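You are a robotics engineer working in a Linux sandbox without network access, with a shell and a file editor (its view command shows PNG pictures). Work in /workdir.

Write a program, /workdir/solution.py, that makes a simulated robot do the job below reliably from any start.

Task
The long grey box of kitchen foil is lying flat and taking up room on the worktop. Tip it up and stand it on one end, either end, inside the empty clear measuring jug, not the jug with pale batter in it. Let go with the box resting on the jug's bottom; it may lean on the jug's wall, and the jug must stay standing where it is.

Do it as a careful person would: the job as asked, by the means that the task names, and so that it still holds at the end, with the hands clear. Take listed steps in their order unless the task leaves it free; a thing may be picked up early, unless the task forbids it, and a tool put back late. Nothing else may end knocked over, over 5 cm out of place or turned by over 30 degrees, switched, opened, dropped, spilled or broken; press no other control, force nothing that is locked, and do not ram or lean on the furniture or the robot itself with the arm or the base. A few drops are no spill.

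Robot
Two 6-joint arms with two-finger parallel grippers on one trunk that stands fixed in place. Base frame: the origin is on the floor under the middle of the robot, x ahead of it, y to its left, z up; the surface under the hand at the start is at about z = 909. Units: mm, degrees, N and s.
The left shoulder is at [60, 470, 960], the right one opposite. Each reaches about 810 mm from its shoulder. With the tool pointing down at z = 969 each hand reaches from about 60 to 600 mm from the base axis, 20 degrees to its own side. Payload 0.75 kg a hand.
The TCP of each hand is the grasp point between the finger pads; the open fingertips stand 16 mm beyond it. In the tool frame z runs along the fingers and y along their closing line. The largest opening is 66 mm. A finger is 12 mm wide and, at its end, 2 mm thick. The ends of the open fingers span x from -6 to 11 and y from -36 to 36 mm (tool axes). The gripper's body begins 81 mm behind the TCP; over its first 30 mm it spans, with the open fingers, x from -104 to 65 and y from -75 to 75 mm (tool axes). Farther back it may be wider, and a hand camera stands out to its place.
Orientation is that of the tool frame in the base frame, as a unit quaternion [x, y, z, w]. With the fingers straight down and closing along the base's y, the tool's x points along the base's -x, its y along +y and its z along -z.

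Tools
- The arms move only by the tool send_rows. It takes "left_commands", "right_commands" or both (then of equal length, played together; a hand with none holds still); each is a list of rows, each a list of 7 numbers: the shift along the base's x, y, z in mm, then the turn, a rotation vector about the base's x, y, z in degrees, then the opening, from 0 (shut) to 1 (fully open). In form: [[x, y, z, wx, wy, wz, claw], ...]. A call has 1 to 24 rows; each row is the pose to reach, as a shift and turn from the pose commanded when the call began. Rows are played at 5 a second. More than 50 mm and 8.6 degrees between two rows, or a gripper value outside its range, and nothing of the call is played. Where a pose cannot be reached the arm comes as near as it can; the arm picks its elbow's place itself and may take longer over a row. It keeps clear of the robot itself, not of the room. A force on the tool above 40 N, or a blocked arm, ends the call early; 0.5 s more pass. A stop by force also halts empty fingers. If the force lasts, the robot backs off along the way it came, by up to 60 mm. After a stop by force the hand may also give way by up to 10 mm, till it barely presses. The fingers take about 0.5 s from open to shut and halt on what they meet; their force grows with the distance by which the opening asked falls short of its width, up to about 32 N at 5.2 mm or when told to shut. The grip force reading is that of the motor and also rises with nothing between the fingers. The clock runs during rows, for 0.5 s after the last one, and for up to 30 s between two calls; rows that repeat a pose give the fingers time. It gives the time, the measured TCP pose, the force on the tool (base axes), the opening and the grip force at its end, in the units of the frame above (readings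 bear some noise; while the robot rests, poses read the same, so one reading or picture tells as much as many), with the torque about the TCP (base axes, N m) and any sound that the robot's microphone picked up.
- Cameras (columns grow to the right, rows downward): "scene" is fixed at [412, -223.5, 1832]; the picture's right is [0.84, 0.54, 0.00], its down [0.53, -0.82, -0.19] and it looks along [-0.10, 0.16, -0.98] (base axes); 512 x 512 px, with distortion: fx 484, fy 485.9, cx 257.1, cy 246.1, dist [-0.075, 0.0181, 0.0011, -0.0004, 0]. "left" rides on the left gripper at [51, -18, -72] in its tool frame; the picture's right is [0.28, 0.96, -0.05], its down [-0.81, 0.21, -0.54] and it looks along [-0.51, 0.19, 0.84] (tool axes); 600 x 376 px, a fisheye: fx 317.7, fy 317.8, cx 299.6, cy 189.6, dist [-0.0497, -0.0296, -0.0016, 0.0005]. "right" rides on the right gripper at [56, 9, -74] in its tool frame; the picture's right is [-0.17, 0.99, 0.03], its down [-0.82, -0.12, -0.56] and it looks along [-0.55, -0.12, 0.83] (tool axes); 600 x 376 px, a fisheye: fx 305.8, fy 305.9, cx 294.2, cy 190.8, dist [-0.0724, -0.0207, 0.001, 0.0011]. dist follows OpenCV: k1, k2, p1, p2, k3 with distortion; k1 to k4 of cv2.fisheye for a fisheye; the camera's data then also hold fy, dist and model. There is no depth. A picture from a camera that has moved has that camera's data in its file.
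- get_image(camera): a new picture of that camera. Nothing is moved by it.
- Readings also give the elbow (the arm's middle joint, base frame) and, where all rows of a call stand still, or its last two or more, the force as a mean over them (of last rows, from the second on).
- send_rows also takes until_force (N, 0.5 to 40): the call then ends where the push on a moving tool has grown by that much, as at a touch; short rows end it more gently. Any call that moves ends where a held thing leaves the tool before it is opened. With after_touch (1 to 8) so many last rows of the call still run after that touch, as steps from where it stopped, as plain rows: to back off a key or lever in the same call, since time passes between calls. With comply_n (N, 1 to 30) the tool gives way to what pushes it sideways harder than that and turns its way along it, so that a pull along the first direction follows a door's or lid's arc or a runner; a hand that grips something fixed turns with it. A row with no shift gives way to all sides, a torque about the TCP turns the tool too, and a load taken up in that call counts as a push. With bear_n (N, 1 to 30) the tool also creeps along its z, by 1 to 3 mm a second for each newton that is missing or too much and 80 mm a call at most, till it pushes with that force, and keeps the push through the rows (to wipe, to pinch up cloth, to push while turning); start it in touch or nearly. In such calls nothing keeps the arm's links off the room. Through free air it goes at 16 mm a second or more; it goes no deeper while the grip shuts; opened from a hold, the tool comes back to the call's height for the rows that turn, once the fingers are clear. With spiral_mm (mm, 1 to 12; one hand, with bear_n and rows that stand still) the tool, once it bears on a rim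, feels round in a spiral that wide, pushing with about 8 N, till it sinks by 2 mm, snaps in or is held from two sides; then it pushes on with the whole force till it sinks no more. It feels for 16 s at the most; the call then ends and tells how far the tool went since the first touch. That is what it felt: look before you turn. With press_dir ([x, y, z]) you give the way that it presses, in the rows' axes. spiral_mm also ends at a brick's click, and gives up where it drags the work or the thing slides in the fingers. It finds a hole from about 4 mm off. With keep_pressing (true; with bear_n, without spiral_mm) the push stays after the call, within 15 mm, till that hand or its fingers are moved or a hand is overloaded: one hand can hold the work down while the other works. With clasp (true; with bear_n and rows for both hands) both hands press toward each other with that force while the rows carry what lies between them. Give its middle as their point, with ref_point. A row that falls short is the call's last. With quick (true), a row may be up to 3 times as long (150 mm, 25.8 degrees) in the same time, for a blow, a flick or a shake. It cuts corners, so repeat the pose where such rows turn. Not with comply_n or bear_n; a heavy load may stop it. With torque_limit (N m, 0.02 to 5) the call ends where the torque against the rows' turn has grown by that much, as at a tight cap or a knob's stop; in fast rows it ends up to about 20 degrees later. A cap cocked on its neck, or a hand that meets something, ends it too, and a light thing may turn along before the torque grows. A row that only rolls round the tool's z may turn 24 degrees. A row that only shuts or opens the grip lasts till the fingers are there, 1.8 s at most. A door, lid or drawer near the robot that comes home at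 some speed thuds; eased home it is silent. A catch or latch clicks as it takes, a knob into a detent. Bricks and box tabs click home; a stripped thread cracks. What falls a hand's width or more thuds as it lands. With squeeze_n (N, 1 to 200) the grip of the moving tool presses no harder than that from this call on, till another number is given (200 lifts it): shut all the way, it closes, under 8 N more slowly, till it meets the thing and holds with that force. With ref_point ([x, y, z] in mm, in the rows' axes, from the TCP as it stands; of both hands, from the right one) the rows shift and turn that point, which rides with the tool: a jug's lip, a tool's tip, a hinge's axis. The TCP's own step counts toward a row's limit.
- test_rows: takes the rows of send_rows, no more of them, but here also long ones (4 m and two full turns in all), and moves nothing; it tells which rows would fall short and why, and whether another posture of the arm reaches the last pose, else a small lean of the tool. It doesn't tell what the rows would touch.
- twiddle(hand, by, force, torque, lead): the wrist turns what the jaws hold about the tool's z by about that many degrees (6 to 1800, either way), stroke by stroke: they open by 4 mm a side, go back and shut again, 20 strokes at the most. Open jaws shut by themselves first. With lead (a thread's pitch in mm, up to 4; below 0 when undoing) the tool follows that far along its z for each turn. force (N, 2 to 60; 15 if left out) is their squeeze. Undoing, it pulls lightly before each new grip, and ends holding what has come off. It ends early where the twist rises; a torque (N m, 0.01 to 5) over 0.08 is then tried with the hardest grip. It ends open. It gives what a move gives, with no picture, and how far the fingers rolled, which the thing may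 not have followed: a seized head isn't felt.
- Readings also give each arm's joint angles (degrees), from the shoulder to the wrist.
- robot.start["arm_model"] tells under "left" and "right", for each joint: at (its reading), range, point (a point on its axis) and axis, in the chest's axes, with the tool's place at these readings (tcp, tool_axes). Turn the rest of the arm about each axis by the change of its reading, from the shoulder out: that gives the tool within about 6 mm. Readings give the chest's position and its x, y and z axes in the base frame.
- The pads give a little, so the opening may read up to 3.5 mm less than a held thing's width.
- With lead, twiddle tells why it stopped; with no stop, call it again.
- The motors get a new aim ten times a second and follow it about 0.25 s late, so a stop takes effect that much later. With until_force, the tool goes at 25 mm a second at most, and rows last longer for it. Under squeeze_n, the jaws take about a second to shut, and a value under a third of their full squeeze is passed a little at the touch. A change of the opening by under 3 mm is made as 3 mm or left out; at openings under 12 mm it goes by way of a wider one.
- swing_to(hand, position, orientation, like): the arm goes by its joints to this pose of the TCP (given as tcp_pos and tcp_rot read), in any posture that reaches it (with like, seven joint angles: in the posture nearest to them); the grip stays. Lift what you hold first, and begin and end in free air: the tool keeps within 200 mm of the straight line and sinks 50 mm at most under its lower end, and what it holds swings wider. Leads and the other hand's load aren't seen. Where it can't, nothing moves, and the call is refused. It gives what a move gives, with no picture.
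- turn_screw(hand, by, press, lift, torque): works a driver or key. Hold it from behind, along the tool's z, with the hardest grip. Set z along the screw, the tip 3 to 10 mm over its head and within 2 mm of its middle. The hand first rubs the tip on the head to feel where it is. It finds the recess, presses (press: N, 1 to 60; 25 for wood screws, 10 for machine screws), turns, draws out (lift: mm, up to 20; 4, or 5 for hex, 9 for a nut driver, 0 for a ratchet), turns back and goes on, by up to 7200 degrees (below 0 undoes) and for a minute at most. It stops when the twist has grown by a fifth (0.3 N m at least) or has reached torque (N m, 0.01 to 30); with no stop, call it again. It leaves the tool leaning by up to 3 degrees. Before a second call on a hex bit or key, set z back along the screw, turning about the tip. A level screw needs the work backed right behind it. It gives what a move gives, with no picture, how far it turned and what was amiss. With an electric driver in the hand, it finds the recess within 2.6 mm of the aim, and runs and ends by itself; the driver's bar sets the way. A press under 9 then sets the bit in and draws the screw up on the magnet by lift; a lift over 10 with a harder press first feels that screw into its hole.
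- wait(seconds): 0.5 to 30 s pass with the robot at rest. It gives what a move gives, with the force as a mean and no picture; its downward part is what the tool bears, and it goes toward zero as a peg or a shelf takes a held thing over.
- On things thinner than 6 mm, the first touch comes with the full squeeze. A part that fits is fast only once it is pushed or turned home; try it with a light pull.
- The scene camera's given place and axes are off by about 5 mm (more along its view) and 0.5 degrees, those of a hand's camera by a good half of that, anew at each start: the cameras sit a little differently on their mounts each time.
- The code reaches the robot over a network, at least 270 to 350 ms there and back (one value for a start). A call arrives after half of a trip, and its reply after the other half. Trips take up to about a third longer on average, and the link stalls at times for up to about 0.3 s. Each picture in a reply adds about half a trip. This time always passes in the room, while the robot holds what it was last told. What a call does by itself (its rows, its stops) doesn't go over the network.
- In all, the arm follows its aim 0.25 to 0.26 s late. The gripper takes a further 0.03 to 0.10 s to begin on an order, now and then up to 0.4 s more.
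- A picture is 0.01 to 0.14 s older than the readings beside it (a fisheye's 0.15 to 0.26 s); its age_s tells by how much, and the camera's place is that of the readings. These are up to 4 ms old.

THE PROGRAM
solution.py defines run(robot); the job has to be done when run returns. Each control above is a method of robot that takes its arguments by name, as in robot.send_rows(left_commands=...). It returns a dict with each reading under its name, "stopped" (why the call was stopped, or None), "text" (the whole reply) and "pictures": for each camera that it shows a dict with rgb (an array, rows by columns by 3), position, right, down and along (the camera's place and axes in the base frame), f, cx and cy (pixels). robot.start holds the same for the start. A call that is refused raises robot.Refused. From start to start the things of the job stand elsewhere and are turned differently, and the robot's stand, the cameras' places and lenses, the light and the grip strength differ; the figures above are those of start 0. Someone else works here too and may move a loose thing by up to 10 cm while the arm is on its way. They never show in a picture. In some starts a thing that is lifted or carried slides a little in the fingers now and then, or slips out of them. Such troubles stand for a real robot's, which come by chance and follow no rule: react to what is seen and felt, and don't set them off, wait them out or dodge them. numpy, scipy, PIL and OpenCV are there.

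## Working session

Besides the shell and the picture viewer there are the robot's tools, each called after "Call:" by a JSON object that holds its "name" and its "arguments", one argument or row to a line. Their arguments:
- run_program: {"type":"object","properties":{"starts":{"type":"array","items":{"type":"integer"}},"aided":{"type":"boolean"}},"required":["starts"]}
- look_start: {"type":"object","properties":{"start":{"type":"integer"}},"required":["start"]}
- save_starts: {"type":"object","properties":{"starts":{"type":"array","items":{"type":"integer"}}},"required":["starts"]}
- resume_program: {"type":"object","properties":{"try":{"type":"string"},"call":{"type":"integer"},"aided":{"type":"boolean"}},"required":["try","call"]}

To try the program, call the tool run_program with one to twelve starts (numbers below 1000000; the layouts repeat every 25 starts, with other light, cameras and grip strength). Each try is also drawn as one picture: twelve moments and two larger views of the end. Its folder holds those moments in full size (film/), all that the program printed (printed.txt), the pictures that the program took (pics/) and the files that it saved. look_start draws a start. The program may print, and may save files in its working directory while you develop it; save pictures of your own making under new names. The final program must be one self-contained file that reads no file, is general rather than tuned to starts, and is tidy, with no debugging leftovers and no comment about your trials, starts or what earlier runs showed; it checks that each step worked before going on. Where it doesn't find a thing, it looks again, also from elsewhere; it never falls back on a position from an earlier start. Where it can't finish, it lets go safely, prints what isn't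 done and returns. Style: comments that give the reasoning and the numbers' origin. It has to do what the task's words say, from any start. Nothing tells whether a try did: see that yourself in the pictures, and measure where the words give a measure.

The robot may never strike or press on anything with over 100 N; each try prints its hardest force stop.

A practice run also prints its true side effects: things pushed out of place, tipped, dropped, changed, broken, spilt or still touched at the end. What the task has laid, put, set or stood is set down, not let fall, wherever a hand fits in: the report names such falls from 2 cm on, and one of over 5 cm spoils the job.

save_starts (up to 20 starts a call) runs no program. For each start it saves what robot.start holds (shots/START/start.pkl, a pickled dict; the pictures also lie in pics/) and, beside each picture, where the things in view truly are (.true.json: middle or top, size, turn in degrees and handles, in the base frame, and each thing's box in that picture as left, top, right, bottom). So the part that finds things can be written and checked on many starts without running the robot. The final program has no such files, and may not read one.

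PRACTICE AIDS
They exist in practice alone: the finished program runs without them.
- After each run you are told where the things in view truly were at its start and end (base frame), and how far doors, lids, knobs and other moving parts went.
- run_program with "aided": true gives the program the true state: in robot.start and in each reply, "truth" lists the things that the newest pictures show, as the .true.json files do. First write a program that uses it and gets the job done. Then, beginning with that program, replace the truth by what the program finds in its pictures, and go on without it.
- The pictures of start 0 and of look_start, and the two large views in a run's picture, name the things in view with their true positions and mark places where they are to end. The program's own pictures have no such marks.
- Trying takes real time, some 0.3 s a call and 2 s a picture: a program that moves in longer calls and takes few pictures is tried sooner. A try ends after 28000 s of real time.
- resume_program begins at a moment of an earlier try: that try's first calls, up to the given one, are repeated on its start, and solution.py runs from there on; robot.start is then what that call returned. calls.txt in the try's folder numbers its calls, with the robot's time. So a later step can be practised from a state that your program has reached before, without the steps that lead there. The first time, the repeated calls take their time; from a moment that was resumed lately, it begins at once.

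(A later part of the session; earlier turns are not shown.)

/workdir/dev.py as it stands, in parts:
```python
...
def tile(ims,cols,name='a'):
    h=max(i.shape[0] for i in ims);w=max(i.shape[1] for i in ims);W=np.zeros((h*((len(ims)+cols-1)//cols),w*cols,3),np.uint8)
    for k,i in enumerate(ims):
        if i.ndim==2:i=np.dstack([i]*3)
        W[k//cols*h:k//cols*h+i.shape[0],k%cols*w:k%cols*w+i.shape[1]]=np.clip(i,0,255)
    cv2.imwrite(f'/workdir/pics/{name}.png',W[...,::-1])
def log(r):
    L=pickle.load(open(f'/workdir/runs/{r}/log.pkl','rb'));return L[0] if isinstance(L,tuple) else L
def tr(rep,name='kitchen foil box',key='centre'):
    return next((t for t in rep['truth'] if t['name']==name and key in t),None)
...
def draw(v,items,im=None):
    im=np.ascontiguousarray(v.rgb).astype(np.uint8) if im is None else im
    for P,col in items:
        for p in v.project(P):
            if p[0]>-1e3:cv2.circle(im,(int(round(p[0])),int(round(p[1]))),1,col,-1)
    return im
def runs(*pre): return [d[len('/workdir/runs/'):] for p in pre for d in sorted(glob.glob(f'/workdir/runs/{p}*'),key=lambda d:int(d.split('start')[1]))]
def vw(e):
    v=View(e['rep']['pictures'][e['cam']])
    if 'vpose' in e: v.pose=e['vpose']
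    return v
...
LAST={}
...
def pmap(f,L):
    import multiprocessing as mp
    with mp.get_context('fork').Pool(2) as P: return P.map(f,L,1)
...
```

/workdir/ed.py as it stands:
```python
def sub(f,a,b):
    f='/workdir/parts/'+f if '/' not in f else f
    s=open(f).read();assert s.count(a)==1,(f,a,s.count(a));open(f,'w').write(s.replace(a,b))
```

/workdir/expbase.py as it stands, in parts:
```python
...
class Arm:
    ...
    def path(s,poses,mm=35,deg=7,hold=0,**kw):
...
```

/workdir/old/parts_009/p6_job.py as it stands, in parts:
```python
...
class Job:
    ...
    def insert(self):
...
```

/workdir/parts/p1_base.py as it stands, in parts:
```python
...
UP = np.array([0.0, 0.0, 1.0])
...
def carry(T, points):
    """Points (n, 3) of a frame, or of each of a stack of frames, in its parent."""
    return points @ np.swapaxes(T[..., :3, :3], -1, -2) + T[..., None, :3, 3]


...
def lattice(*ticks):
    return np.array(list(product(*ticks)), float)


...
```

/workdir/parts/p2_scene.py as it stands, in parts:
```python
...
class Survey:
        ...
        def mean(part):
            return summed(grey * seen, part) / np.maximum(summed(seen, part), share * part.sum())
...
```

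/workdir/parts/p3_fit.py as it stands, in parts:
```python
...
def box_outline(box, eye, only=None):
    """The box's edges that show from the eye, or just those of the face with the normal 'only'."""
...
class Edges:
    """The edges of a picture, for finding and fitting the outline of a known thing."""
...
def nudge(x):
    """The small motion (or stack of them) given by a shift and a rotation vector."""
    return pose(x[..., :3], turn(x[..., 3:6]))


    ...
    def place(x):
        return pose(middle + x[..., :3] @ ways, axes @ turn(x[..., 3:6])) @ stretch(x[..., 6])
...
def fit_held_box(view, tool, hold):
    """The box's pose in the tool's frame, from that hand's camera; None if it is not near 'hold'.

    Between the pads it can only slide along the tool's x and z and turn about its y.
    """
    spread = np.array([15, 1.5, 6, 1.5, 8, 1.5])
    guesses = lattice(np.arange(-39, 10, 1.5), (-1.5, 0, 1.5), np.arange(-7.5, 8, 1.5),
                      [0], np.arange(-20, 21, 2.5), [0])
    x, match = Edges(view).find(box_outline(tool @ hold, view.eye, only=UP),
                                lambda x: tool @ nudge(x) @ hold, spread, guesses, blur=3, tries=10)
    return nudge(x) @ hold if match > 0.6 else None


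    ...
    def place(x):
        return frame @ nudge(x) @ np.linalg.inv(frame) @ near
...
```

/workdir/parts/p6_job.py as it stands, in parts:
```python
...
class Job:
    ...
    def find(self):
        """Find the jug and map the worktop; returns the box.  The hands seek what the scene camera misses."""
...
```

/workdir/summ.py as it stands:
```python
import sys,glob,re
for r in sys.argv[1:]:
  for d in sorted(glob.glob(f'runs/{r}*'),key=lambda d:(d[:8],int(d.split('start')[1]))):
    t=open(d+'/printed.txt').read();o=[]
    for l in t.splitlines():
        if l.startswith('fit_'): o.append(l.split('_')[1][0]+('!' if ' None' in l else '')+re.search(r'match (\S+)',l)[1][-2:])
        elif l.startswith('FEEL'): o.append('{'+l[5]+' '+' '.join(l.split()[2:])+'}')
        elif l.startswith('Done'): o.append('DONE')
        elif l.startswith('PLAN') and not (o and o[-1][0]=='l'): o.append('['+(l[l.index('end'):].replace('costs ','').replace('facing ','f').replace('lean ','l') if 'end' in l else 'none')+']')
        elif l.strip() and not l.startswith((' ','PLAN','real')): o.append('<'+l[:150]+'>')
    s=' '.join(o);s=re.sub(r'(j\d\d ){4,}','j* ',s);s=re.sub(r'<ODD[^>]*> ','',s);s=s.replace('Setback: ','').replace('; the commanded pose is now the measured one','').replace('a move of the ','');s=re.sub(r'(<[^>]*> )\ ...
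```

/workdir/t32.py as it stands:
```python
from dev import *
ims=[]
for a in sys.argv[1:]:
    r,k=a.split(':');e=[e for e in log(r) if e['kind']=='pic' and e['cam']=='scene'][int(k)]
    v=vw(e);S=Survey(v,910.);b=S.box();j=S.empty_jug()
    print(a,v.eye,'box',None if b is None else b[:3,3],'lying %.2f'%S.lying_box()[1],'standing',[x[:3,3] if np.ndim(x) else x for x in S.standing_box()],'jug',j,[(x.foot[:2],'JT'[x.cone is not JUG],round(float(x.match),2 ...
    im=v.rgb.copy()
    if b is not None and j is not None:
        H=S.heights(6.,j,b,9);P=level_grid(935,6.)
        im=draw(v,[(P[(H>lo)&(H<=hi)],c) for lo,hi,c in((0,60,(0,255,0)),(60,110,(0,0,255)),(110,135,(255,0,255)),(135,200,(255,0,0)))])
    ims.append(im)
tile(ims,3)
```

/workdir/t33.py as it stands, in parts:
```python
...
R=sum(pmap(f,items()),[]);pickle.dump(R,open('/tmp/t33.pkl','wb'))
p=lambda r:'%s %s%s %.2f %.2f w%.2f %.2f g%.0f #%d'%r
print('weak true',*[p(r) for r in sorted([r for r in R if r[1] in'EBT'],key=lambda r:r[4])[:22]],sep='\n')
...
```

Call:
{"name": "run_program", "arguments": {
  "starts": [130,137,175,83,133,64,63,178,118,153,106,184],
  "aided": true
}}

```text
start 130: the program ran to its end; ended at 98 s after 59 calls; force stops 0; side effects: none; picture: runs/025_start130/film.png
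truly, at the start (base frame, mm): kitchen foil box middle [501.0, -170.0, 933.0], turned 69.0 degrees; measuring jug top [512.0, 115.0, 915.0], turned 89.0 degrees; empty drink can middle [248.0, -809.0, 968.0], turned 129.0 degrees; empty drink can middle [158.0, -806.0, 968.0], turned 89.0 degrees; measuring jug middle [512.0, 130.0, 983.0], turned 89.0 degrees; bread bin lid middle [262.0, -1027.0, 1018.0], turned to -0.0 degrees (shut 0.0, open 78.0); stock cubes box middle [508.0, -436.0, 936.0], turned 116.0 degrees; orange half middle [636.0, 106.0, 928.0], turned 124.0 degrees; dessert spoon middle [680.0, 182.0, 917.0], turned 72.0 degrees
truly, at the end (base frame, mm): kitchen foil box middle [513.0, 115.0, 1035.0], turned 31.0 degrees; measuring jug top [512.0, 115.0, 915.0], turned 89.0 degrees; empty drink can middle [248.0, -809.0, 968.0], turned 129.0 degrees; empty drink can middle [158.0, -806.0, 968.0], turned 89.0 degrees; stock cubes box middle [508.0, -436.0, 936.0], turned 116.0 degrees; rice bowl middle [632.0, 367.0, 936.0], turned 102.0 degrees; measuring jug middle [512.0, 130.0, 983.0], turned 89.0 degrees
truly, parts that move: bread bin lid turns from 0 (shut) to 78 (open) degrees: -0 at the start, -0 to -0 on the way, -0 at the end; waffle iron switch slides from 0 (shut) to 2 (open) mm: -0 at the start, -0 to -0 on the way, -0 at the end; bowl cupboard left door turns from 0 (shut) to 100 (open) degrees: 0 at the start, 0 to 0 on the way, 0 at the end; preparation unit top drawer slides from 0 (shut) to 420 (open) mm: 0 at the start, 0 to 0 on the way, 0 at the end

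start 137: the program ran to its end; ended at 79 s after 49 calls; force stops 0; side effects: none; picture: runs/025_start137/film.png
truly, at the start (base frame, mm): kitchen foil box middle [467.0, -183.0, 937.0], turned 73.0 degrees; measuring jug top [476.0, 125.0, 918.0], turned 90.0 degrees; empty drink can middle [242.0, -807.0, 970.0], turned 130.0 degrees; empty drink can middle [152.0, -807.0, 970.0], turned 90.0 degrees; measuring jug middle [476.0, 139.0, 987.0], turned 90.0 degrees; bread bin lid middle [263.0, -1021.0, 1031.0], turned to -0.0 degrees (shut 0.0, open 78.0); strawberry middle [638.0, -774.0, 935.0], turned 62.0 degrees; dessert spoon middle [602.0, 242.0, 920.0], turned 97.0 degrees; strawberry middle [665.0, -806.0, 935.0], turned 179.0 degrees; saucer middle [662.0, -784.0, 926.0], turned 90.0 degrees; orange half middle [593.0, -5.0, 932.0], turned 92.0 degrees; stock cubes box middle [480.0, -414.0, 939.0], turned 137.0 degrees; strawberry middle [679.0, -770.0, 935.0], turned -61.0 degrees; bread bin middle [264.0, -1088.0, 1008.0], turned -180.0 degrees; slice of bread middle [552.0, -1035.0, 921.0]; side plate middle [680.0, -574.0, 926.0], turned 90.0 degrees
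truly, at the end (base frame, mm): kitchen foil box middle [476.0, 126.0, 1038.0], turned -60.0 degrees; measuring jug top [476.0, 125.0, 918.0], turned 90.0 degrees; empty drink can middle [242.0, -807.0, 970.0], turned 130.0 degrees; stock cubes box middle [480.0, -414.0, 939.0], turned 137.0 degrees; empty drink can middle [152.0, -807.0, 970.0], turned 90.0 degrees; rice bowl middle [605.0, 378.0, 939.0], turned 116.0 degrees; measuring jug middle [476.0, 139.0, 987.0], turned 90.0 degrees; dessert spoon middle [602.0, 242.0, 920.0], turned 97.0 degrees; cereal bowl middle [683.0, 516.0, 946.0], turned 90.0 degrees; strawberry middle [638.0, -774.0, 935.0], turned 62.0 degrees; side plate middle [680.0, -574.0, 926.0], turned 90.0 degrees
truly, parts that move: bread bin lid turns from 0 (shut) to 78 (open) degrees: -0 at the start, -0 to -0 on the way, -0 at the end; waffle iron switch slides from 0 (shut) to 2 (open) mm: -0 at the start, -0 to -0 on the way, -0 at the end; waffle iron lid turns from 0 (shut) to 102 (open) degrees: -0 at the start, -0 to -0 on the way, -0 at the end; preparation unit top drawer slides from 0 (shut) to 420 (open) mm: 0 at the start, 0 to 0 on the way, 0 at the end

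start 175: the program ran to its end; ended at 78 s after 49 calls; force stops 0; side effects: none; picture: runs/025_start175/film.png
truly, at the start (base frame, mm): kitchen foil box middle [429.0, -262.0, 931.0], turned 80.0 degrees; measuring jug top [422.0, 51.0, 913.0], turned 90.0 degrees; tumbler middle [552.0, -219.0, 958.0], turned 112.0 degrees; stock cubes box middle [421.0, -494.0, 934.0], turned 53.0 degrees; batter jug middle [591.0, -380.0, 981.0], turned -90.0 degrees; cereal bowl middle [632.0, 440.0, 940.0], turned 90.0 degrees; rice bowl middle [544.0, 268.0, 934.0], turned 93.0 degrees; orange half middle [573.0, -102.0, 926.0], turned 137.0 degrees; measuring jug middle [422.0, 65.0, 981.0], turned 90.0 degrees; preparation unit top drawer middle [471.0, 280.0, 761.0], slid to 0.0 (shut 0.0, open 420.0); dessert spoon middle [591.0, 114.0, 915.0], turned 54.0 degrees; waffle iron switch middle [721.0, -412.0, 929.0], slid to -0.0 (shut 0.0, open 2.0); orange half middle [604.0, 18.0, 926.0], turned 44.0 degrees
truly, at the end (base frame, mm): kitchen foil box middle [418.0, 58.0, 1033.0], turned -71.0 degrees; measuring jug top [422.0, 51.0, 913.0], turned 90.0 degrees; stock cubes box middle [421.0, -494.0, 934.0], turned 53.0 degrees; rice bowl middle [544.0, 268.0, 934.0], turned 93.0 degrees; empty drink can middle [180.0, -879.0, 963.0], turned 130.0 degrees; cereal bowl middle [632.0, 440.0, 940.0], turned 90.0 degrees; batter jug middle [591.0, -380.0, 981.0], turned -90.0 degrees; side plate middle [620.0, -650.0, 921.0], turned 90.0 degrees; empty drink can middle [90.0, -879.0, 963.0], turned 90.0 degrees; strawberry middle [576.0, -849.0, 930.0], turned 61.0 degrees
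truly, parts that move: preparation unit top drawer slides from 0 (shut) to 420 (open) mm: 0 at the start, 0 to 0 on the way, 0 at the end; waffle iron switch slides from 0 (shut) to 2 (open) mm: -0 at the start, -0 to -0 on the way, -0 at the end; waffle iron lid turns from 0 (shut) to 102 (open) degrees: -0 at the start, -0 to -0 on the way, -0 at the end

start 83: the program ran to its end; ended at 134 s after 80 calls; force stops 0; side effects: none; picture: runs/025_start83/film.png
truly, at the start (base frame, mm): kitchen foil box middle [483.0, -174.0, 926.0], turned 106.0 degrees; measuring jug top [453.0, 131.0, 907.0], turned 94.0 degrees; empty drink can middle [274.0, -812.0, 965.0], turned 134.0 degrees; empty drink can middle [185.0, -818.0, 965.0], turned 94.0 degrees; measuring jug middle [452.0, 146.0, 976.0], turned 94.0 degrees; bread bin lid middle [308.0, -1022.0, 1026.0], turned to -0.0 degrees (shut 0.0, open 78.0); dessert spoon middle [592.0, 231.0, 909.0], turned 69.0 degrees; strawberry middle [668.0, -756.0, 924.0], turned 65.0 degrees; stock cubes box middle [492.0, -422.0, 928.0], turned 94.0 degrees; orange half middle [632.0, 131.0, 921.0], turned 63.0 degrees; bread bin middle [313.0, -1092.0, 1001.0], turned -176.0 degrees; strawberry middle [697.0, -787.0, 924.0], turned -178.0 degrees; saucer middle [692.0, -765.0, 915.0], turned 94.0 degrees; strawberry middle [709.0, -750.0, 924.0], turned -58.0 degrees; tumbler middle [588.0, -122.0, 952.0], turned 130.0 degrees; rice bowl middle [583.0, 347.0, 929.0], turned 122.0 degrees
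truly, at the end (base frame, mm): kitchen foil box middle [452.0, 130.0, 1027.0], turned -78.0 degrees; empty drink can middle [274.0, -812.0, 965.0], turned 134.0 degrees; empty drink can middle [185.0, -818.0, 965.0], turned 94.0 degrees; stock cubes box middle [492.0, -422.0, 928.0], turned 94.0 degrees; rice bowl middle [583.0, 347.0, 929.0], turned 122.0 degrees; cereal bowl middle [637.0, 534.0, 935.0], turned 94.0 degrees; measuring jug middle [452.0, 146.0, 976.0], turned 94.0 degrees; dessert spoon middle [592.0, 231.0, 909.0], turned 69.0 degrees
truly, parts that move: bread bin lid turns from 0 (shut) to 78 (open) degrees: -0 at the start, -0 to -0 on the way, -0 at the end; waffle iron switch slides from 0 (shut) to 2 (open) mm: -0 at the start, -0 to -0 on the way, -0 at the end; waffle iron lid turns from 0 (shut) to 102 (open) degrees: -0 at the start, -0 to -0 on the way, -0 at the end; preparation unit top drawer slides from 0 (shut) to 420 (open) mm: 0 at the start, 0 to 0 on the way, 0 at the end; bowl cupboard left door turns from 0 (shut) to 100 (open) degrees: 0 at the start, 0 to 0 on the way, 0 at the end

start 133: the program ran to its end; ended at 136 s after 80 calls; force stops 0; side effects: none; picture: runs/025_start133/film.png
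truly, at the start (base frame, mm): kitchen foil box middle [483.0, -174.0, 926.0], turned 106.0 degrees; measuring jug top [453.0, 131.0, 907.0], turned 94.0 degrees; empty drink can middle [274.0, -812.0, 965.0], turned 134.0 degrees; empty drink can middle [185.0, -818.0, 965.0], turned 94.0 degrees; measuring jug middle [452.0, 146.0, 976.0], turned 94.0 degrees; bread bin lid middle [308.0, -1022.0, 1026.0], turned to -0.0 degrees (shut 0.0, open 78.0); dessert spoon middle [592.0, 231.0, 909.0], turned 69.0 degrees; strawberry middle [668.0, -756.0, 924.0], turned 65.0 degrees; stock cubes box middle [492.0, -422.0, 928.0], turned 94.0 degrees; orange half middle [632.0, 131.0, 921.0], turned 63.0 degrees; bread bin middle [313.0, -1092.0, 1001.0], turned -176.0 degrees; strawberry middle [697.0, -787.0, 924.0], turned -178.0 degrees; saucer middle [692.0, -765.0, 915.0], turned 94.0 degrees; tumbler middle [588.0, -122.0, 952.0], turned 130.0 degrees; strawberry middle [709.0, -750.0, 924.0], turned -58.0 degrees; orange half middle [659.0, 46.0, 921.0], turned 66.0 degrees
truly, at the end (base frame, mm): kitchen foil box middle [450.0, 132.0, 1027.0], turned -50.0 degrees; measuring jug top [453.0, 131.0, 907.0], turned 94.0 degrees; empty drink can middle [274.0, -812.0, 965.0], turned 134.0 degrees; empty drink can middle [185.0, -818.0, 965.0], turned 94.0 degrees; stock cubes box middle [492.0, -422.0, 928.0], turned 94.0 degrees; rice bowl middle [583.0, 347.0, 929.0], turned 122.0 degrees; cereal bowl middle [637.0, 534.0, 935.0], turned 94.0 degrees; measuring jug middle [452.0, 146.0, 976.0], turned 94.0 degrees; dessert spoon middle [592.0, 231.0, 909.0], turned 69.0 degrees
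truly, parts that move: bread bin lid turns from 0 (shut) to 78 (open) degrees: -0 at the start, -0 to -0 on the way, -0 at the end; waffle iron switch slides from 0 (shut) to 2 (open) mm: -0 at the start, -0 to -0 on the way, -0 at the end; waffle iron lid turns from 0 (shut) to 102 (open) degrees: -0 at the start, -0 to -0 on the way, -0 at the end; preparation unit top drawer slides from 0 (shut) to 420 (open) mm: 0 at the start, 0 to 0 on the way, 0 at the end

start 64: the program ran to its end; ended at 80 s after 48 calls; force stops 0; side effects: none; picture: runs/025_start64/film.png
truly, at the start (base frame, mm): kitchen foil box middle [431.0, -319.0, 941.0], turned 101.0 degrees; measuring jug top [469.0, -14.0, 923.0], turned 85.0 degrees; measuring jug middle [470.0, 0.0, 991.0], turned 85.0 degrees; tumbler middle [584.0, -310.0, 966.0], turned 141.0 degrees; orange half middle [551.0, -153.0, 936.0], turned 67.0 degrees; dessert spoon middle [621.0, 78.0, 925.0], turned 57.0 degrees; batter jug middle [600.0, -458.0, 991.0], turned -95.0 degrees; stock cubes box middle [421.0, -577.0, 944.0], turned 111.0 degrees; orange half middle [652.0, -70.0, 936.0], turned 48.0 degrees; rice bowl middle [634.0, 216.0, 944.0], turned 111.0 degrees
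truly, at the end (base frame, mm): kitchen foil box middle [471.0, -14.0, 1043.0], turned 25.0 degrees; measuring jug top [469.0, -14.0, 923.0], turned 85.0 degrees; stock cubes box middle [421.0, -577.0, 944.0], turned 111.0 degrees; batter jug middle [600.0, -458.0, 991.0], turned -95.0 degrees; side plate middle [605.0, -729.0, 931.0], turned 85.0 degrees; empty drink can middle [146.0, -919.0, 972.0], turned 125.0 degrees; tumbler middle [584.0, -310.0, 966.0], turned 141.0 degrees
truly, parts that move: waffle iron switch slides from 0 (shut) to 2 (open) mm: -0 at the start, -0 to -0 on the way, -0 at the end; waffle iron lid turns from 0 (shut) to 102 (open) degrees: -0 at the start, -0 to -0 on the way, -0 at the end; preparation unit top drawer slides from 0 (shut) to 420 (open) mm: 0 at the start, 0 to 0 on the way, 0 at the end

start 63: the program ran to its end; ended at 79 s after 49 calls; force stops 0; side effects: none; picture: runs/025_start63/film.png
truly, at the start (base frame, mm): kitchen foil box middle [437.0, -262.0, 925.0], turned 71.0 degrees; measuring jug top [438.0, 52.0, 907.0], turned 89.0 degrees; measuring jug middle [439.0, 67.0, 975.0], turned 89.0 degrees; tumbler middle [569.0, -201.0, 951.0], turned 68.0 degrees; stock cubes box middle [430.0, -507.0, 928.0], turned 101.0 degrees; batter jug middle [598.0, -382.0, 975.0], turned -91.0 degrees; dessert spoon middle [604.0, 162.0, 909.0], turned 146.0 degrees; rice bowl middle [551.0, 293.0, 928.0], turned 42.0 degrees; orange half middle [640.0, -77.0, 920.0], turned 122.0 degrees; orange half middle [649.0, 46.0, 920.0], turned 123.0 degrees
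truly, at the end (base frame, mm): kitchen foil box middle [430.0, 62.0, 1027.0], turned -151.0 degrees; measuring jug top [438.0, 52.0, 907.0], turned 89.0 degrees; stock cubes box middle [430.0, -507.0, 928.0], turned 101.0 degrees; rice bowl middle [551.0, 293.0, 928.0], turned 42.0 degrees; empty drink can middle [176.0, -872.0, 958.0], turned 129.0 degrees; cereal bowl middle [658.0, 437.0, 934.0], turned 89.0 degrees; side plate middle [622.0, -653.0, 915.0], turned 89.0 degrees; batter jug middle [598.0, -382.0, 975.0], turned -91.0 degrees; empty drink can middle [86.0, -870.0, 958.0], turned 89.0 degrees; strawberry middle [573.0, -851.0, 924.0], turned 60.0 degrees
truly, parts that move: waffle iron switch slides from 0 (shut) to 2 (open) mm: -0 at the start, -0 to -0 on the way, -0 at the end; waffle iron lid turns from 0 (shut) to 102 (open) degrees: -0 at the start, -0 to -0 on the way, -0 at the end; preparation unit top drawer slides from 0 (shut) to 420 (open) mm: 0 at the start, 0 to 0 on the way, 0 at the end

start 178: the program ran to its end; ended at 96 s after 58 calls; force stops 0; side effects: none; picture: runs/025_start178/film.png
truly, at the start (base frame, mm): kitchen foil box middle [443.0, -265.0, 930.0], turned 94.0 degrees; measuring jug top [426.0, 36.0, 911.0], turned 91.0 degrees; measuring jug middle [426.0, 51.0, 980.0], turned 91.0 degrees; stock cubes box middle [448.0, -520.0, 932.0], turned 72.0 degrees; batter jug middle [607.0, -389.0, 980.0], turned -89.0 degrees; orange half middle [559.0, -114.0, 925.0], turned 45.0 degrees; tumbler middle [656.0, -203.0, 955.0], turned 139.0 degrees; dessert spoon middle [618.0, 113.0, 913.0], turned 81.0 degrees; rice bowl middle [537.0, 236.0, 933.0], turned 139.0 degrees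; orange half middle [621.0, 29.0, 925.0], turned 72.0 degrees; waffle iron switch middle [738.0, -418.0, 927.0], slid to -0.0 (shut 0.0, open 2.0); preparation unit top drawer middle [470.0, 266.0, 759.0], slid to 0.0 (shut 0.0, open 420.0)
truly, at the end (base frame, mm): kitchen foil box middle [426.0, 40.0, 1031.0], turned 96.0 degrees; stock cubes box middle [448.0, -520.0, 932.0], turned 72.0 degrees; cereal bowl middle [627.0, 431.0, 939.0], turned 91.0 degrees; empty drink can middle [209.0, -899.0, 963.0], turned 131.0 degrees; rice bowl middle [537.0, 236.0, 933.0], turned 139.0 degrees; batter jug middle [607.0, -389.0, 980.0], turned -89.0 degrees; empty drink can middle [119.0, -902.0, 963.0], turned 91.0 degrees; side plate middle [643.0, -659.0, 919.0], turned 91.0 degrees
truly, parts that move: waffle iron switch slides from 0 (shut) to 2 (open) mm: -0 at the start, -0 to -0 on the way, -0 at the end; preparation unit top drawer slides from 0 (shut) to 420 (open) mm: 0 at the start, 0 to 0 on the way, 0 at the end; waffle iron lid turns from 0 (shut) to 102 (open) degrees: -0 at the start, -0 to -0 on the way, -0 at the end

start 118: the program ran to its end; ended at 75 s after 47 calls; force stops 0; side effects: none; picture: runs/025_start118/film.png
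truly, at the start (base frame, mm): kitchen foil box middle [518.0, -224.0, 934.0], turned 85.0 degrees; measuring jug top [542.0, 87.0, 915.0], turned 86.0 degrees; measuring jug middle [543.0, 102.0, 984.0], turned 86.0 degrees; stock cubes box middle [501.0, -452.0, 936.0], turned 122.0 degrees; tumbler middle [648.0, -164.0, 960.0], turned 34.0 degrees; orange half middle [622.0, -36.0, 929.0], turned 119.0 degrees; orange half middle [666.0, 61.0, 929.0], turned 63.0 degrees; batter jug middle [679.0, -354.0, 984.0], turned -94.0 degrees
truly, at the end (base frame, mm): kitchen foil box middle [541.0, 85.0, 1035.0], turned 112.0 degrees; measuring jug top [542.0, 87.0, 915.0], turned 86.0 degrees; empty drink can middle [232.0, -822.0, 968.0], turned 126.0 degrees; stock cubes box middle [501.0, -452.0, 936.0], turned 122.0 degrees; empty drink can middle [143.0, -815.0, 968.0], turned 86.0 degrees
truly, parts that move: waffle iron switch slides from 0 (shut) to 2 (open) mm: -0 at the start, -0 to -0 on the way, -0 at the end; waffle iron lid turns from 0 (shut) to 102 (open) degrees: -0 at the start, -0 to -0 on the way, -0 at the end; preparation unit top drawer slides from 0 (shut) to 420 (open) mm: 0 at the start, 0 to 0 on the way, 0 at the end

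start 153: the program ran to its end; ended at 81 s after 49 calls; force stops 0; side effects: none; picture: runs/025_start153/film.png
truly, at the start (base frame, mm): kitchen foil box middle [443.0, -265.0, 930.0], turned 94.0 degrees; measuring jug top [426.0, 36.0, 911.0], turned 91.0 degrees; measuring jug middle [426.0, 51.0, 980.0], turned 91.0 degrees; orange half middle [559.0, -114.0, 925.0], turned 45.0 degrees; cereal bowl middle [626.0, 432.0, 939.0], turned 91.0 degrees; rice bowl middle [537.0, 236.0, 933.0], turned 139.0 degrees; batter jug middle [607.0, -389.0, 980.0], turned -89.0 degrees; tumbler middle [657.0, -202.0, 955.0], turned 139.0 degrees; stock cubes box middle [448.0, -520.0, 932.0], turned 72.0 degrees
truly, at the end (base frame, mm): kitchen foil box middle [424.0, 42.0, 1031.0], turned -14.0 degrees; measuring jug top [426.0, 36.0, 911.0], turned 91.0 degrees; stock cubes box middle [448.0, -520.0, 932.0], turned 72.0 degrees; cereal bowl middle [626.0, 432.0, 939.0], turned 91.0 degrees; empty drink can middle [209.0, -899.0, 963.0], turned 131.0 degrees; rice bowl middle [537.0, 236.0, 933.0], turned 139.0 degrees; batter jug middle [607.0, -389.0, 980.0], turned -89.0 degrees; empty drink can middle [119.0, -901.0, 963.0], turned 91.0 degrees; side plate middle [643.0, -658.0, 919.0], turned 91.0 degrees
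truly, parts that move: waffle iron switch slides from 0 (shut) to 2 (open) mm: -0 at the start, -0 to -0 on the way, -0 at the end; preparation unit top drawer slides from 0 (shut) to 420 (open) mm: 0 at the start, 0 to 0 on the way, 0 at the end

start 106: the program ran to its end; ended at 149 s after 85 calls; force stops 0; side effects: none; picture: runs/025_start106/film.png
truly, at the start (base frame, mm): kitchen foil box middle [429.0, -238.0, 934.0], turned 73.0 degrees; measuring jug top [459.0, 73.0, 915.0], turned 85.0 degrees; measuring jug middle [460.0, 88.0, 984.0], turned 85.0 degrees; orange half middle [553.0, -43.0, 929.0], turned 39.0 degrees; stock cubes box middle [404.0, -464.0, 936.0], turned 55.0 degrees; batter jug middle [589.0, -370.0, 984.0], turned -95.0 degrees; tumbler middle [639.0, -237.0, 961.0], turned 25.0 degrees; orange half middle [604.0, 57.0, 929.0], turned 83.0 degrees; dessert spoon middle [676.0, 138.0, 917.0], turned 80.0 degrees; rice bowl middle [587.0, 305.0, 936.0], turned 59.0 degrees
truly, at the end (base frame, mm): kitchen foil box middle [459.0, 76.0, 1035.0], turned -94.0 degrees; measuring jug top [459.0, 73.0, 915.0], turned 85.0 degrees; stock cubes box middle [404.0, -464.0, 936.0], turned 55.0 degrees; empty drink can middle [135.0, -831.0, 967.0], turned 125.0 degrees; rice bowl middle [587.0, 305.0, 936.0], turned 59.0 degrees; side plate middle [594.0, -642.0, 923.0], turned 85.0 degrees; empty drink can middle [45.0, -823.0, 967.0], turned 85.0 degrees; batter jug middle [589.0, -370.0, 984.0], turned -95.0 degrees; strawberry middle [532.0, -837.0, 932.0], turned 56.0 degrees; cereal bowl middle [704.0, 442.0, 943.0], turned 85.0 degrees; saucer middle [555.0, -849.0, 923.0], turned 85.0 degrees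; strawberry middle [574.0, -837.0, 932.0], turned -67.0 degrees; strawberry middle [556.0, -872.0, 932.0], turned 173.0 degrees; measuring jug middle [460.0, 88.0, 984.0], turned 85.0 degrees
truly, parts that move: waffle iron switch slides from 0 (shut) to 2 (open) mm: -0 at the start, -0 to -0 on the way, -0 at the end; waffle iron lid turns from 0 (shut) to 102 (open) degrees: -0 at the start, -0 to -0 on the way, -0 at the end; preparation unit top drawer slides from 0 (shut) to 420 (open) mm: 0 at the start, 0 to 0 on the way, 0 at the end

start 184: the program ran to its end; ended at 80 s after 47 calls; force stops 0; side effects: none; picture: runs/025_start184/film.png
truly, at the start (base frame, mm): kitchen foil box middle [493.0, -155.0, 931.0], turned 74.0 degrees; measuring jug top [481.0, 133.0, 912.0], turned 92.0 degrees; measuring jug middle [480.0, 148.0, 981.0], turned 92.0 degrees; stock cubes box middle [491.0, -407.0, 933.0], turned 103.0 degrees; batter jug middle [667.0, -290.0, 981.0], turned -88.0 degrees; dessert spoon middle [649.0, 259.0, 914.0], turned 69.0 degrees; tumbler middle [711.0, -106.0, 961.0], turned 52.0 degrees; orange half middle [670.0, 135.0, 926.0], turned 127.0 degrees
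truly, at the end (base frame, mm): kitchen foil box middle [484.0, 131.0, 1032.0], turned -145.0 degrees; measuring jug top [481.0, 133.0, 912.0], turned 92.0 degrees; empty drink can middle [275.0, -805.0, 962.0], turned 132.0 degrees; empty drink can middle [185.0, -809.0, 962.0], turned 92.0 degrees; stock cubes box middle [491.0, -407.0, 933.0], turned 103.0 degrees; measuring jug middle [480.0, 148.0, 981.0], turned 92.0 degrees; cereal bowl middle [676.0, 530.0, 940.0], turned 92.0 degrees; rice bowl middle [672.0, 370.0, 933.0], turned 127.0 degrees; dessert spoon middle [649.0, 259.0, 914.0], turned 69.0 degrees
truly, parts that move: waffle iron switch slides from 0 (shut) to 2 (open) mm: -0 at the start, -0 to -0 on the way, -0 at the end; preparation unit top drawer slides from 0 (shut) to 420 (open) mm: 0 at the start, 0 to 0 on the way, 0 at the end
```

```bash
cd /workdir; python summ.py 025; python t32.py 025_start83:0 025_start133:0 025_start106:0
```

```text
025_start63 [end -108 s 70 tilt 0 0.0 0.0 0.2 f16 l6] l95 l94 {F 8 11 7 7} h89 j48 h95 u49 u53 {F 8 9 8 9} u47 u47 {T 8 8 2 1} u49 DONE
025_start64 [end -80 s 70 tilt 0 0.1 0.1 0.2 f11 l6] l90 l95 {F 9 9 10 8} h65 j55 h63 u62 u57 {F 10 8 9 8} u46 {T 10 8 5 1 -0} u55 DONE
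025_start83 [end 104 s -60 tilt 10 0.4 0.4 0.0 FETCH] l97 l!97 <the box is no longer where it was> [end -76 s -100 tilt 42 2.9 1.3 0.0 FETCH] l95 l97 {F 9 8 9 9} [end -72 s 70 tilt 0 0.1 0.1 0.6 f36 l12] l94 l95 l95 {F 10 9 6 9} h92 j60 h96 u58 u61 {F 10 7 12 8} u53 {T 8 7 1 1} u56 DONE
025_start106 [end -108 s 70 tilt 0 0.0 0.0 0.5 f16 l12] l95 l94 l94 {F 6 9 10 9} h65 j58 h67 u!31 u!32 <the box is not seen over the jug, or the jug has moved> u!20 u!22 [end -108 s 70 tilt 0 0.0 0.0 0.5 f16 l12] l96 l94 {F 9 9 8 8} h92 j55 h94 u59 u60 {F 10 11 7 8} u51 {T 9 9 3 0 -0} u48 DONE
025_start118 [end -96 s 70 tilt 0 0.0 0.0 1.0 f29 l18] l97 l97 {F 9 9 8 7} h!59 j63 h64 u60 u63 {F 5 10 7 10} u58 {T 13 6 2 1} u54 DONE
025_start130 [end -111 s 70 tilt 0 0.0 0.0 1.0 f33 l18] l96 l!96 <the box is no longer where it was> [end -111 s 70 tilt 0 0.0 0.0 1.0 f33 l18] l96 l93 {F 10 9 6 9} h90 j53 h92 u55 u53 {F 8 7 8 11 7} u54 {T 12 9 3 -0 1} u40 DONE
025_start133 [end -76 s 70 tilt 0 1.8 1.8 0.7 f37 l12] l95 l!95 <the box is no longer where it was> [end 104 s 0 tilt 10 1.3 1.3 0.0 FETCH] l94 l95 {F 6 9 11 4} [end -76 s 70 tilt 0 0.0 0.0 0.7 f37 l12] l95 l93 {F 7 7 10 9} h90 j53 h94 u51 u49 u50 {F 10 4 7 11} u50 {T 9 9 3 0 -1} u55 DONE
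025_start137 [end -108 s 70 tilt 0 0.0 0.0 0.8 f34 l18] l90 l94 {F 9 8 9 9} h93 j62 h92 u65 u59 {F 10 10 6 7 11} u61 {T 9 7 6 1 -1} u50 DONE
025_start153 [end 96 s 70 tilt 10 0.0 0.0 0.1 f75 l6] l94 l93 {F 6 8 11 8} h90 j57 h95 u69 u65 {F 11 5 7 7 10} u67 {T 8 9 6 1 0} u59 DONE
025_start175 [end -100 s 70 tilt 0 0.0 0.0 0.2 f17 l6] l96 l94 l95 {F 8 9 7 10} h88 j47 h95 u47 u44 {F 13 8 11} u50 {T 8 10 1 -0} u45 DONE
025_start178 [end 96 s 70 tilt 10 0.0 0.0 0.0 f74 l0] l95 l92 <the box is no longer where it was> [end 96 s 70 tilt 10 0.0 0.6 0.0 f74 l0] l95 l96 {F 7 10 9 6} h63 j63 h71 u64 u66 {F 15 8 6 9} u58 {T 8 9 6 -0 -0} u61 DONE
025_start184 [end -104 s 70 tilt 0 0.0 0.0 1.0 f35 l18] l95 l96 {F 9 7 8 8} h93 j62 h96 u61 u65 {F 7 8 11 8} u50 {T 8 8 -0 0} u49 DONE
025_start83:0 [ 347.1 -190.5 1995.3] box [ 490.  -182.   932.5] lying 0.92 standing [array([ 487.1, -251.4, 1030. ]), np.float64(0.6171910675499381)] jug [460. 122. 910.] [(array([ 654., -278.]), 'J', 0.71), (array([460., 122.]), 'J', 0.69), (array([ 594., -128.]), 'T', 0.67)]
025_start133:0 [ 324.7 -189.2 1994. ] box [ 478.  -170.   932.5] lying 0.93 standing [array([ 474.9, -242.3, 1030. ]), np.float64(0.5814591125825089)] jug [450. 134. 910.] [(array([ 584., -116.]), 'T', 0.6), (array([ 644., -266.]), 'J', 0.58), (array([450., 134.]), 'J', 0.57)]
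025_start106:0 [ 387.   164.6 1779.9] box [ 426.  -238.   932.5] lying 0.94 standing [array([ 432.7,  -77.1, 1030. ]), np.float64(0.5078754062811037)] jug [456.  70. 910.] [(array([456.,  70.]), 'J', 0.71), (array([ 586., -352.]), 'J', 0.44), (array([ 636., -244.]), 'T', 0.26)]
```

```bash
cd /workdir && cat > t38.py <<'E'
from dev import *
ims=[]
for a in sys.argv[1:]:
    r,kind,k=a.split(':');e=[e for e in log(r) if e['kind'].startswith('fit_'+kind)][int(k)];v=vw(e)
    if kind=='h': pr=e['args'][0]@e['args'][1];out=None if e['out'] is None else e['args'][0]@e['out'];only=UP
    else: pr=e['args'][0];out=e['out'];only=None
    it=[(carry(pr,box_outline(pr,v.eye,only)[0]),(0,0,255))]
    if out is not None: it.append((carry(out,box_outline(out,v.eye,only)[0]),(255,0,0)))
    t=tr(e['rep']);print(a,'prior',pr[:3,3],pr[:3,0]*57,'out',None if out is None else (out[:3,3],out[:3,0]*57),'true',t and (t['centre'],t['tilt']))
    ims.append(draw(v,it))
tile(ims,3)
E
python t38.py 025_start106:h:0 025_start106:h:1 025_start106:u:0 025_start64:h:1 025_start118:h:1 025_start178:h:1; grep fit_held runs/025_start{106,64,118,178}/printed.txt
```

```text
025_start106:h:0 prior [ 454.1 -120.  1064.8] [ 0.8  0.4 57. ] out (array([ 446.9, -113.9, 1057.2]), array([14.8, -3.6, 54.9])) true ([473.0, -107.0, 1073.0], 95)
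025_start106:h:1 prior [ 423.4  -72.4 1220.3] [-0.3  0.2 57. ] out (array([ 391.7,  -98.8, 1225.9]), array([16.6, 15.2, 52.4])) true ([418.0, -68.0, 1227.0], 86)
025_start106:u:0 prior [ 453.5   72.9 1210.5] [ 0.1  0.3 57. ] out None true ([467.0, 101.0, 1224.0], 104)
025_start64:h:1 prior [ 434.3 -137.7 1218.5] [-0.2  0.5 57. ] out (array([ 435.3, -135.4, 1215.3]), array([-0.4,  0.3, 57. ])) true ([440.0, -140.0, 1214.0], 90)
025_start118:h:1 prior [ 517.1  -88.4 1217.8] [-12.4 -13.   54.1] out (array([ 510.6,  -94.1, 1215.7]), array([-10.7, -10.7,  54.9])) true ([505.0, -77.0, 1216.0], 106)
025_start178:h:1 prior [ 437.1 -114.9 1207. ] [ 0.4 -0.1 57. ] out (array([ 436. , -112.2, 1206.7]), array([ 0.5,  0.1, 57. ])) true ([442.0, -114.0, 1204.0], 90)
runs/025_start106/printed.txt:fit_held_box [-8.9 -2.7 10.1] [ -1.4 -14.8   1.8] match 0.65 t 0.9
runs/025_start106/printed.txt:fit_held_box [ 8.1 -0.3 -8. ] [  1.  -23.3  -2.6] match 0.67 t 0.9
runs/025_start106/printed.txt:fit_held_box [-4.1  0.6 -0.3] [0.1 2.1 0.5] match 0.92 t 0.9
runs/025_start106/printed.txt:fit_held_box [-0.1 -0.2  0.6] [ 0.1 -0.3 -0.3] match 0.94 t 0.8
runs/025_start64/printed.txt:fit_held_box [-0.   0.6 -5.5] [ 0.3  1.9 -0.8] match 0.65 t 1.2
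runs/025_start64/printed.txt:fit_held_box [-3.1 -1.4  1.7] [-0.9  0.3  0.1] match 0.63 t 0.9
runs/025_start118/printed.txt:fit_held_box None match 0.59 t 0.9
runs/025_start118/printed.txt:fit_held_box [ 0.8  0.4 -5.4] [ 0.3 -2.7 -1.3] match 0.64 t 0.9
runs/025_start178/printed.txt:fit_held_box [-2.2 -1.2 -5.3] [-0.2  1.7  0.2] match 0.63 t 0.9
runs/025_start178/printed.txt:fit_held_box [-0.2 -1.8  2.6] [-0.7 -0.2  0. ] match 0.71 t 0.9
```

View /workdir/pics/a.png

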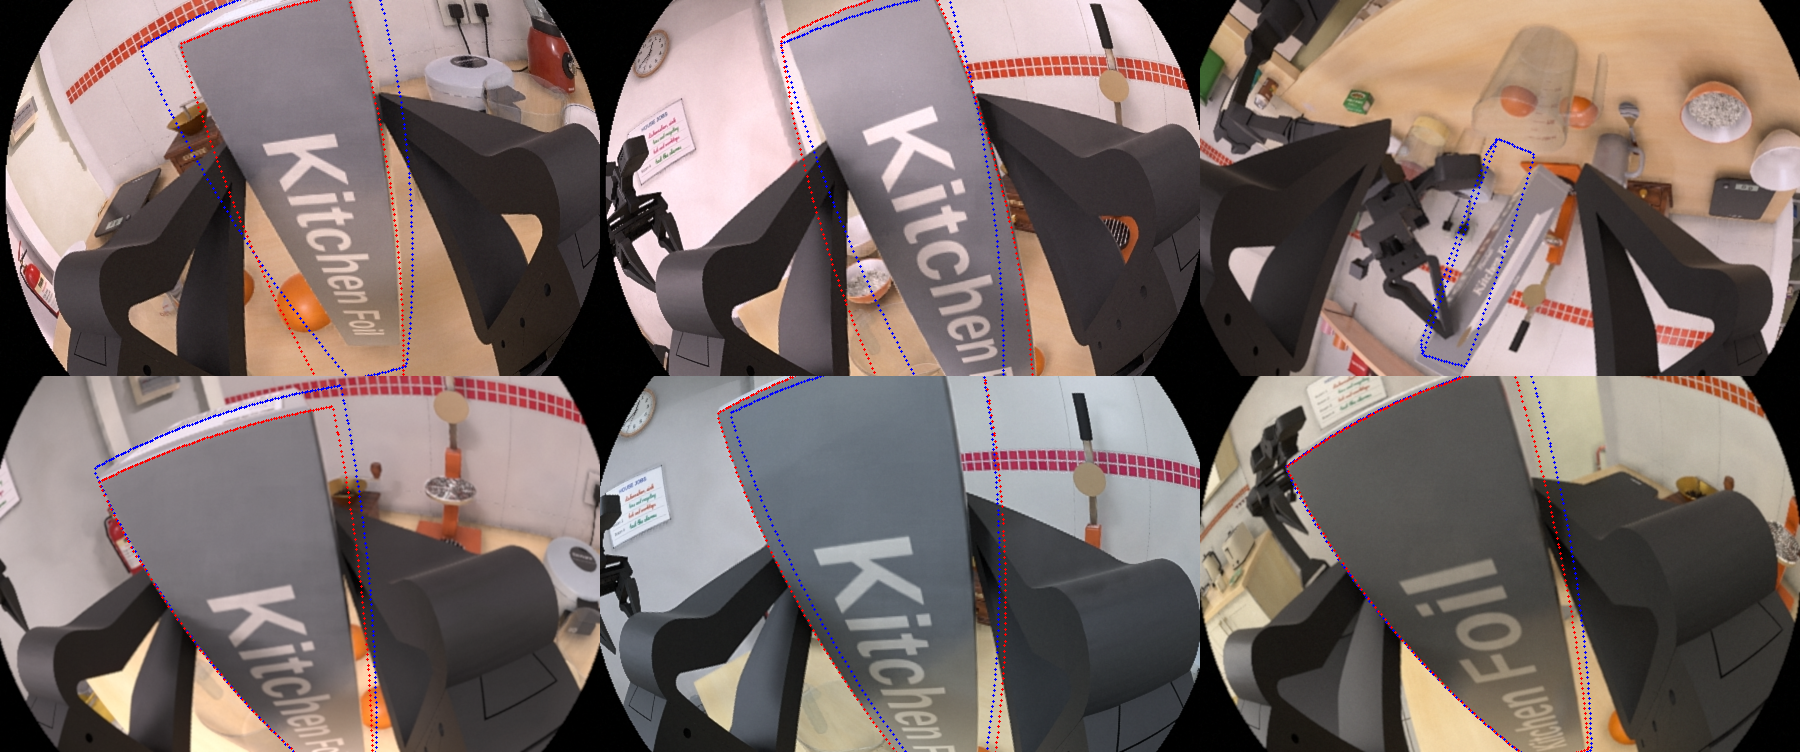

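```bash
cd /workdir && for s in 106 64 118 178 63 137; do grep -m1 -B2 fit_held runs/025_start$s/printed.txt | grep -o " w [0-9.]*"; done; cat > t39.py <<'E'
from dev import *
def fit2(view,tool,hold):
    spread = np.array([15, 2.5, 10, 1.5, 8, 1.5])
    guesses = lattice(np.arange(-39, 10, 2), np.arange(-4.5,4.6,1.5), np.arange(-8, 27, 2), [0], np.arange(-21, 22, 3), [0])
    x, match = Edges(view).find(box_outline(tool @ hold, view.eye, only=UP), lambda x: tool @ nudge(x) @ hold, spread, guesses, blur=4, tries=10)
    return x,match
def one(r):
    o=[];L=log(r);first=False
    for e in L:
        if e.get('tag')=='gripped':first=True
        if e['kind']=='fit_held_box' and first:
            first=False;v=vw(e);fit_held_box(v,*e['args']);m0,x0=LAST['m'],LAST['x'];t=time.time();x,m=fit2(v,*e['args']);o.append((r,m0,m,x0,x,time.time()-t))
    return o
R=sum(pmap(one,runs('015','016','018','024','025')),[])
for r in sorted(R,key=lambda r:min(r[1:3]))[:24]:print(r[0],'%.2f %.2f'%r[1:3],r[3],r[4],'%.1f'%r[5])
print(len(R),np.mean([r[1:3] for r in R],axis=0)*100)
E
python t39.py
```

```text
025_start118 0.59 0.95 [ 1.  -1.6 -3.  -0.3 -1.4 -0. ] [ 1.3 -5.5  2.  -0.6 -1.3  0. ] 2.3
025_start178 0.63 0.88 [-2.2 -1.2 -5.3 -0.2  1.7  0.2] [-2.2 -5.5 -0.1 -0.4  1.8  0.3] 2.2
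025_start64 0.65 0.93 [-0.   0.6 -5.5  0.3  1.9 -0.8] [-0.8 -4.3  0.1 -0.1  1.1 -0.7] 2.1
025_start106 0.65 0.87 [ -8.9  -2.7  10.1  -1.4 -14.8   1.8] [-3.7 -1.  24.4  0.3  3.4 -0.5] 2.3
015_start13 0.67 0.92 [-2.1 -1.9  3.5 -1.7  6.5  2.3] [-5.1 -4.5  7.1 -5.8  3.7  0.4] 2.0
015_start16 0.68 0.95 [-30.8  -1.6  14.9   1.2  -6.4  -0.2] [-33.7  -1.2  24.3   1.1  -2.6  -0.4] 1.8
018_start13 0.68 0.89 [-10.6  -2.9  -4.1   0.1   2.9   1.1] [-12.5  -3.9  -3.1  -2.    1.5  -0.3] 2.1
018_start37 0.69 0.90 [ 1.  -2.1 -2.3 -0.7  0.2 -0.2] [ 0.3 -4.9  0.7 -0.5 -0.8 -1.4] 2.3
024_start189 0.69 0.87 [ 0.5 -2.  -4.3 -0.7 -0.7 -0.3] [-0.1 -4.9 -1.5 -1.3 -0.8 -0.4] 2.1
016_start39 0.73 0.88 [-2.8 -3.8  3.9 -0.2 -3.6 -0.1] [-0.2 -4.5 -0.7 -1.3 -0.9 -0.3] 2.0
016_start52 0.77 0.77 [-1.3  2.3 -1.2  1.2  2.6  0.5] [-1.3  2.3 -1.2  1.2  2.6  0.5] 1.8
024_start103 0.84 0.83 [-5.5 -0.6  5.  -0.2  0.4  0.1] [-5.1 -0.5  4.5 -0.4  0.7  0. ] 1.9
024_start176 0.83 0.85 [ 1.1  0.6 -4.1  0.2  1.9 -0.3] [ 1.   0.7 -4.2 -0.1  1.7 -0.4] 2.3
016_start51 0.84 0.84 [-2.6  0.4  7.8  0.2  0.2 -0.2] [-2.6  0.3  7.8  0.3  0.2 -0.2] 2.2
016_start43 0.85 0.85 [-3.9 -2.9  6.5 -0.4  4.8  0.1] [-3.9 -3.   6.6 -0.2  4.8  0.1] 2.2
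015_start16 0.86 0.87 [-4.5 -1.   1.3  0.3  8.6  0.4] [-4.6 -1.   1.3  0.3  8.5  0.4] 1.9
016_start41 0.87 0.87 [-1.3  2.  -3.3  0.  -3.2 -0.2] [-1.3  2.  -3.3 -0.1 -3.2 -0.2] 2.1
016_start42 0.88 0.88 [ 0.9 -3.  -1.3 -0.3 -0.9 -0.2] [ 1.3 -3.2 -1.8 -0.  -0.1 -0.2] 2.0
025_start175 0.88 0.89 [ 0.3 -3.   2.1 -0.8 -0.3 -0.3] [-0.7 -3.1  2.2 -0.3 -0.3 -0.2] 2.0
015_start19 0.88 0.88 [-0.3 -1.5  0.6  0.2 -0.3  0.1] [-0.3 -1.5  0.6  0.1 -0.3  0.1] 1.9
024_start194 0.88 0.88 [ 0.2  0.8 -1.1  0.1  0.5  0.4] [ 0.2  0.8 -1.2  0.   0.5  0.4] 2.2
016_start44 0.88 0.88 [-1.3 -0.2  0.8 -0.1  0.   0.2] [-1.3 -0.2  0.8 -0.1  0.   0.2] 2.0
018_start68 0.91 0.88 [-7.7 -2.  -0.2  0.4  1.3  0.1] [-7.5 -2.  -0.3  0.4  1.5  0. ] 2.2
018_start54 0.89 0.89 [-11.8  -0.5   1.3   0.2   1.2  -0. ] [-11.8  -0.5   1.3   0.2   1.2  -0. ] 2.4
53 [85.3 89.8]
```

```bash
cd /workdir && cat > /tmp/e1.py <<'E'
import sys; sys.path.insert(0,'/workdir')
from ed import sub
sub('p3_fit.py','''    Between the pads it can only slide along the tool's x and z and turn about its y.
    """
    spread = np.array([15, 1.5, 6, 1.5, 8, 1.5])
    guesses = lattice(np.arange(-39, 10, 1.5), (-1.5, 0, 1.5), np.arange(-7.5, 8, 1.5),
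                      [0], np.arange(-20, 21, 2.5), [0])
''','''    Between the pads it can only slide along the tool's x and z and turn about its y.
    The few mm along y stand for the error of the camera's place.
    """
    spread = np.array([15, 2.5, 10, 1.5, 8, 1.5])
    guesses = lattice(range(-39, 10, 2), range(-6, 7, 2), range(-8, 27, 2), [0], range(-21, 22, 3), [0])
''')
sub('p3_fit.py',"tool @ nudge(x) @ hold, spread, guesses, blur=3, tries=10)\n    return nudge(x) @ hold if match > 0.6 else None","tool @ nudge(x) @ hold, spread, guesses, blur=4, tries=10)\n    return nudge(x) @ hold if match > 0.7 else None              # with one long edge wrong it gives 0.65")
E
python /tmp/e1.py; cat > t39.py <<'E'
from dev import *
def one(r):
    o=[];L=log(r);h=None
    for e in L:
        if e.get('tag')=='gripped':h=None
        if e['kind']=='fit_held_box':
            h=e['args'][1] if h is None else h
            n=fit_held_box(vw(e),e['args'][0],h);h=h if n is None else n;o.append((r,LAST['m'],LAST['x'],np.linalg.inv(h)[:3,3]))
    return o
R=sum(pmap(one,runs('012','015','016','018','024','025')),[])
for r in sorted(R,key=lambda r:r[1])[:5]:print(r[0],'%.2f'%r[1],r[2],r[3])
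print(len(R),'slid');[print(r[0],'%.2f'%r[1],r[2],r[3]) for r in R if (r[3]>(86,10,16)).any()]
E
python t39.py
```

```text
016_start52 0.77 [-1.3  2.3 -1.2  1.2  2.6  0.5] [70.7  2.3  2.4]
024_start103 0.83 [-5.1 -0.5  4.5 -0.4  0.7  0. ] [75.9 -0.6  7.4]
016_start51 0.84 [-2.6  0.3  7.8  0.3  0.2 -0.2] [72.7  0.4 11.8]
016_start43 0.85 [-3.9 -3.   6.6 -0.2  4.8  0.1] [74.4 -3.  10.2]
024_start176 0.85 [ 1.   0.7 -4.2 -0.1  1.7 -0.4] [68.9  0.7 -0.2]
124 slid
012_start17 0.91 [-7.3 -5.1  9.5 -2.9 -1.4 -0.1] [87.  -5.6 13.4]
012_start17 0.94 [-0.   0.2 -0.6 -1.3 -0.3 -0.2] [87.1 -5.3 12.8]
015_start7 0.92 [-42.9  -1.8  -1.   -0.1   0.3   0.3] [122.9  -1.6   2.7]
015_start16 0.95 [-33.7  -1.3  24.3   1.1  -2.6  -0.4] [112.5  -1.   29.9]
015_start16 0.95 [0.1 0.1 0.2 0.3 0.2 0.1] [112.5  -0.9  30. ]
015_start16 0.93 [-6.5 -0.   0.5  0.1 -0.6 -0. ] [91.3 -1.   4.3]
015_start16 0.93 [-6.7 -0.1 -0.2  0.2  0.4  0.3] [86.8 -1.1  3.3]
016_start55 0.90 [-25.3   0.9   6.   -3.8  -3.5   0.3] [94.9  0.6 11.6]
025_start106 0.87 [-3.7 -1.  24.4  0.3  3.4 -0.5] [75.1 -0.9 28.1]
025_start106 0.92 [  6.1   0.9  -2.2   0.4 -22.2  -3.7] [70.2  0.4 24.1]
```

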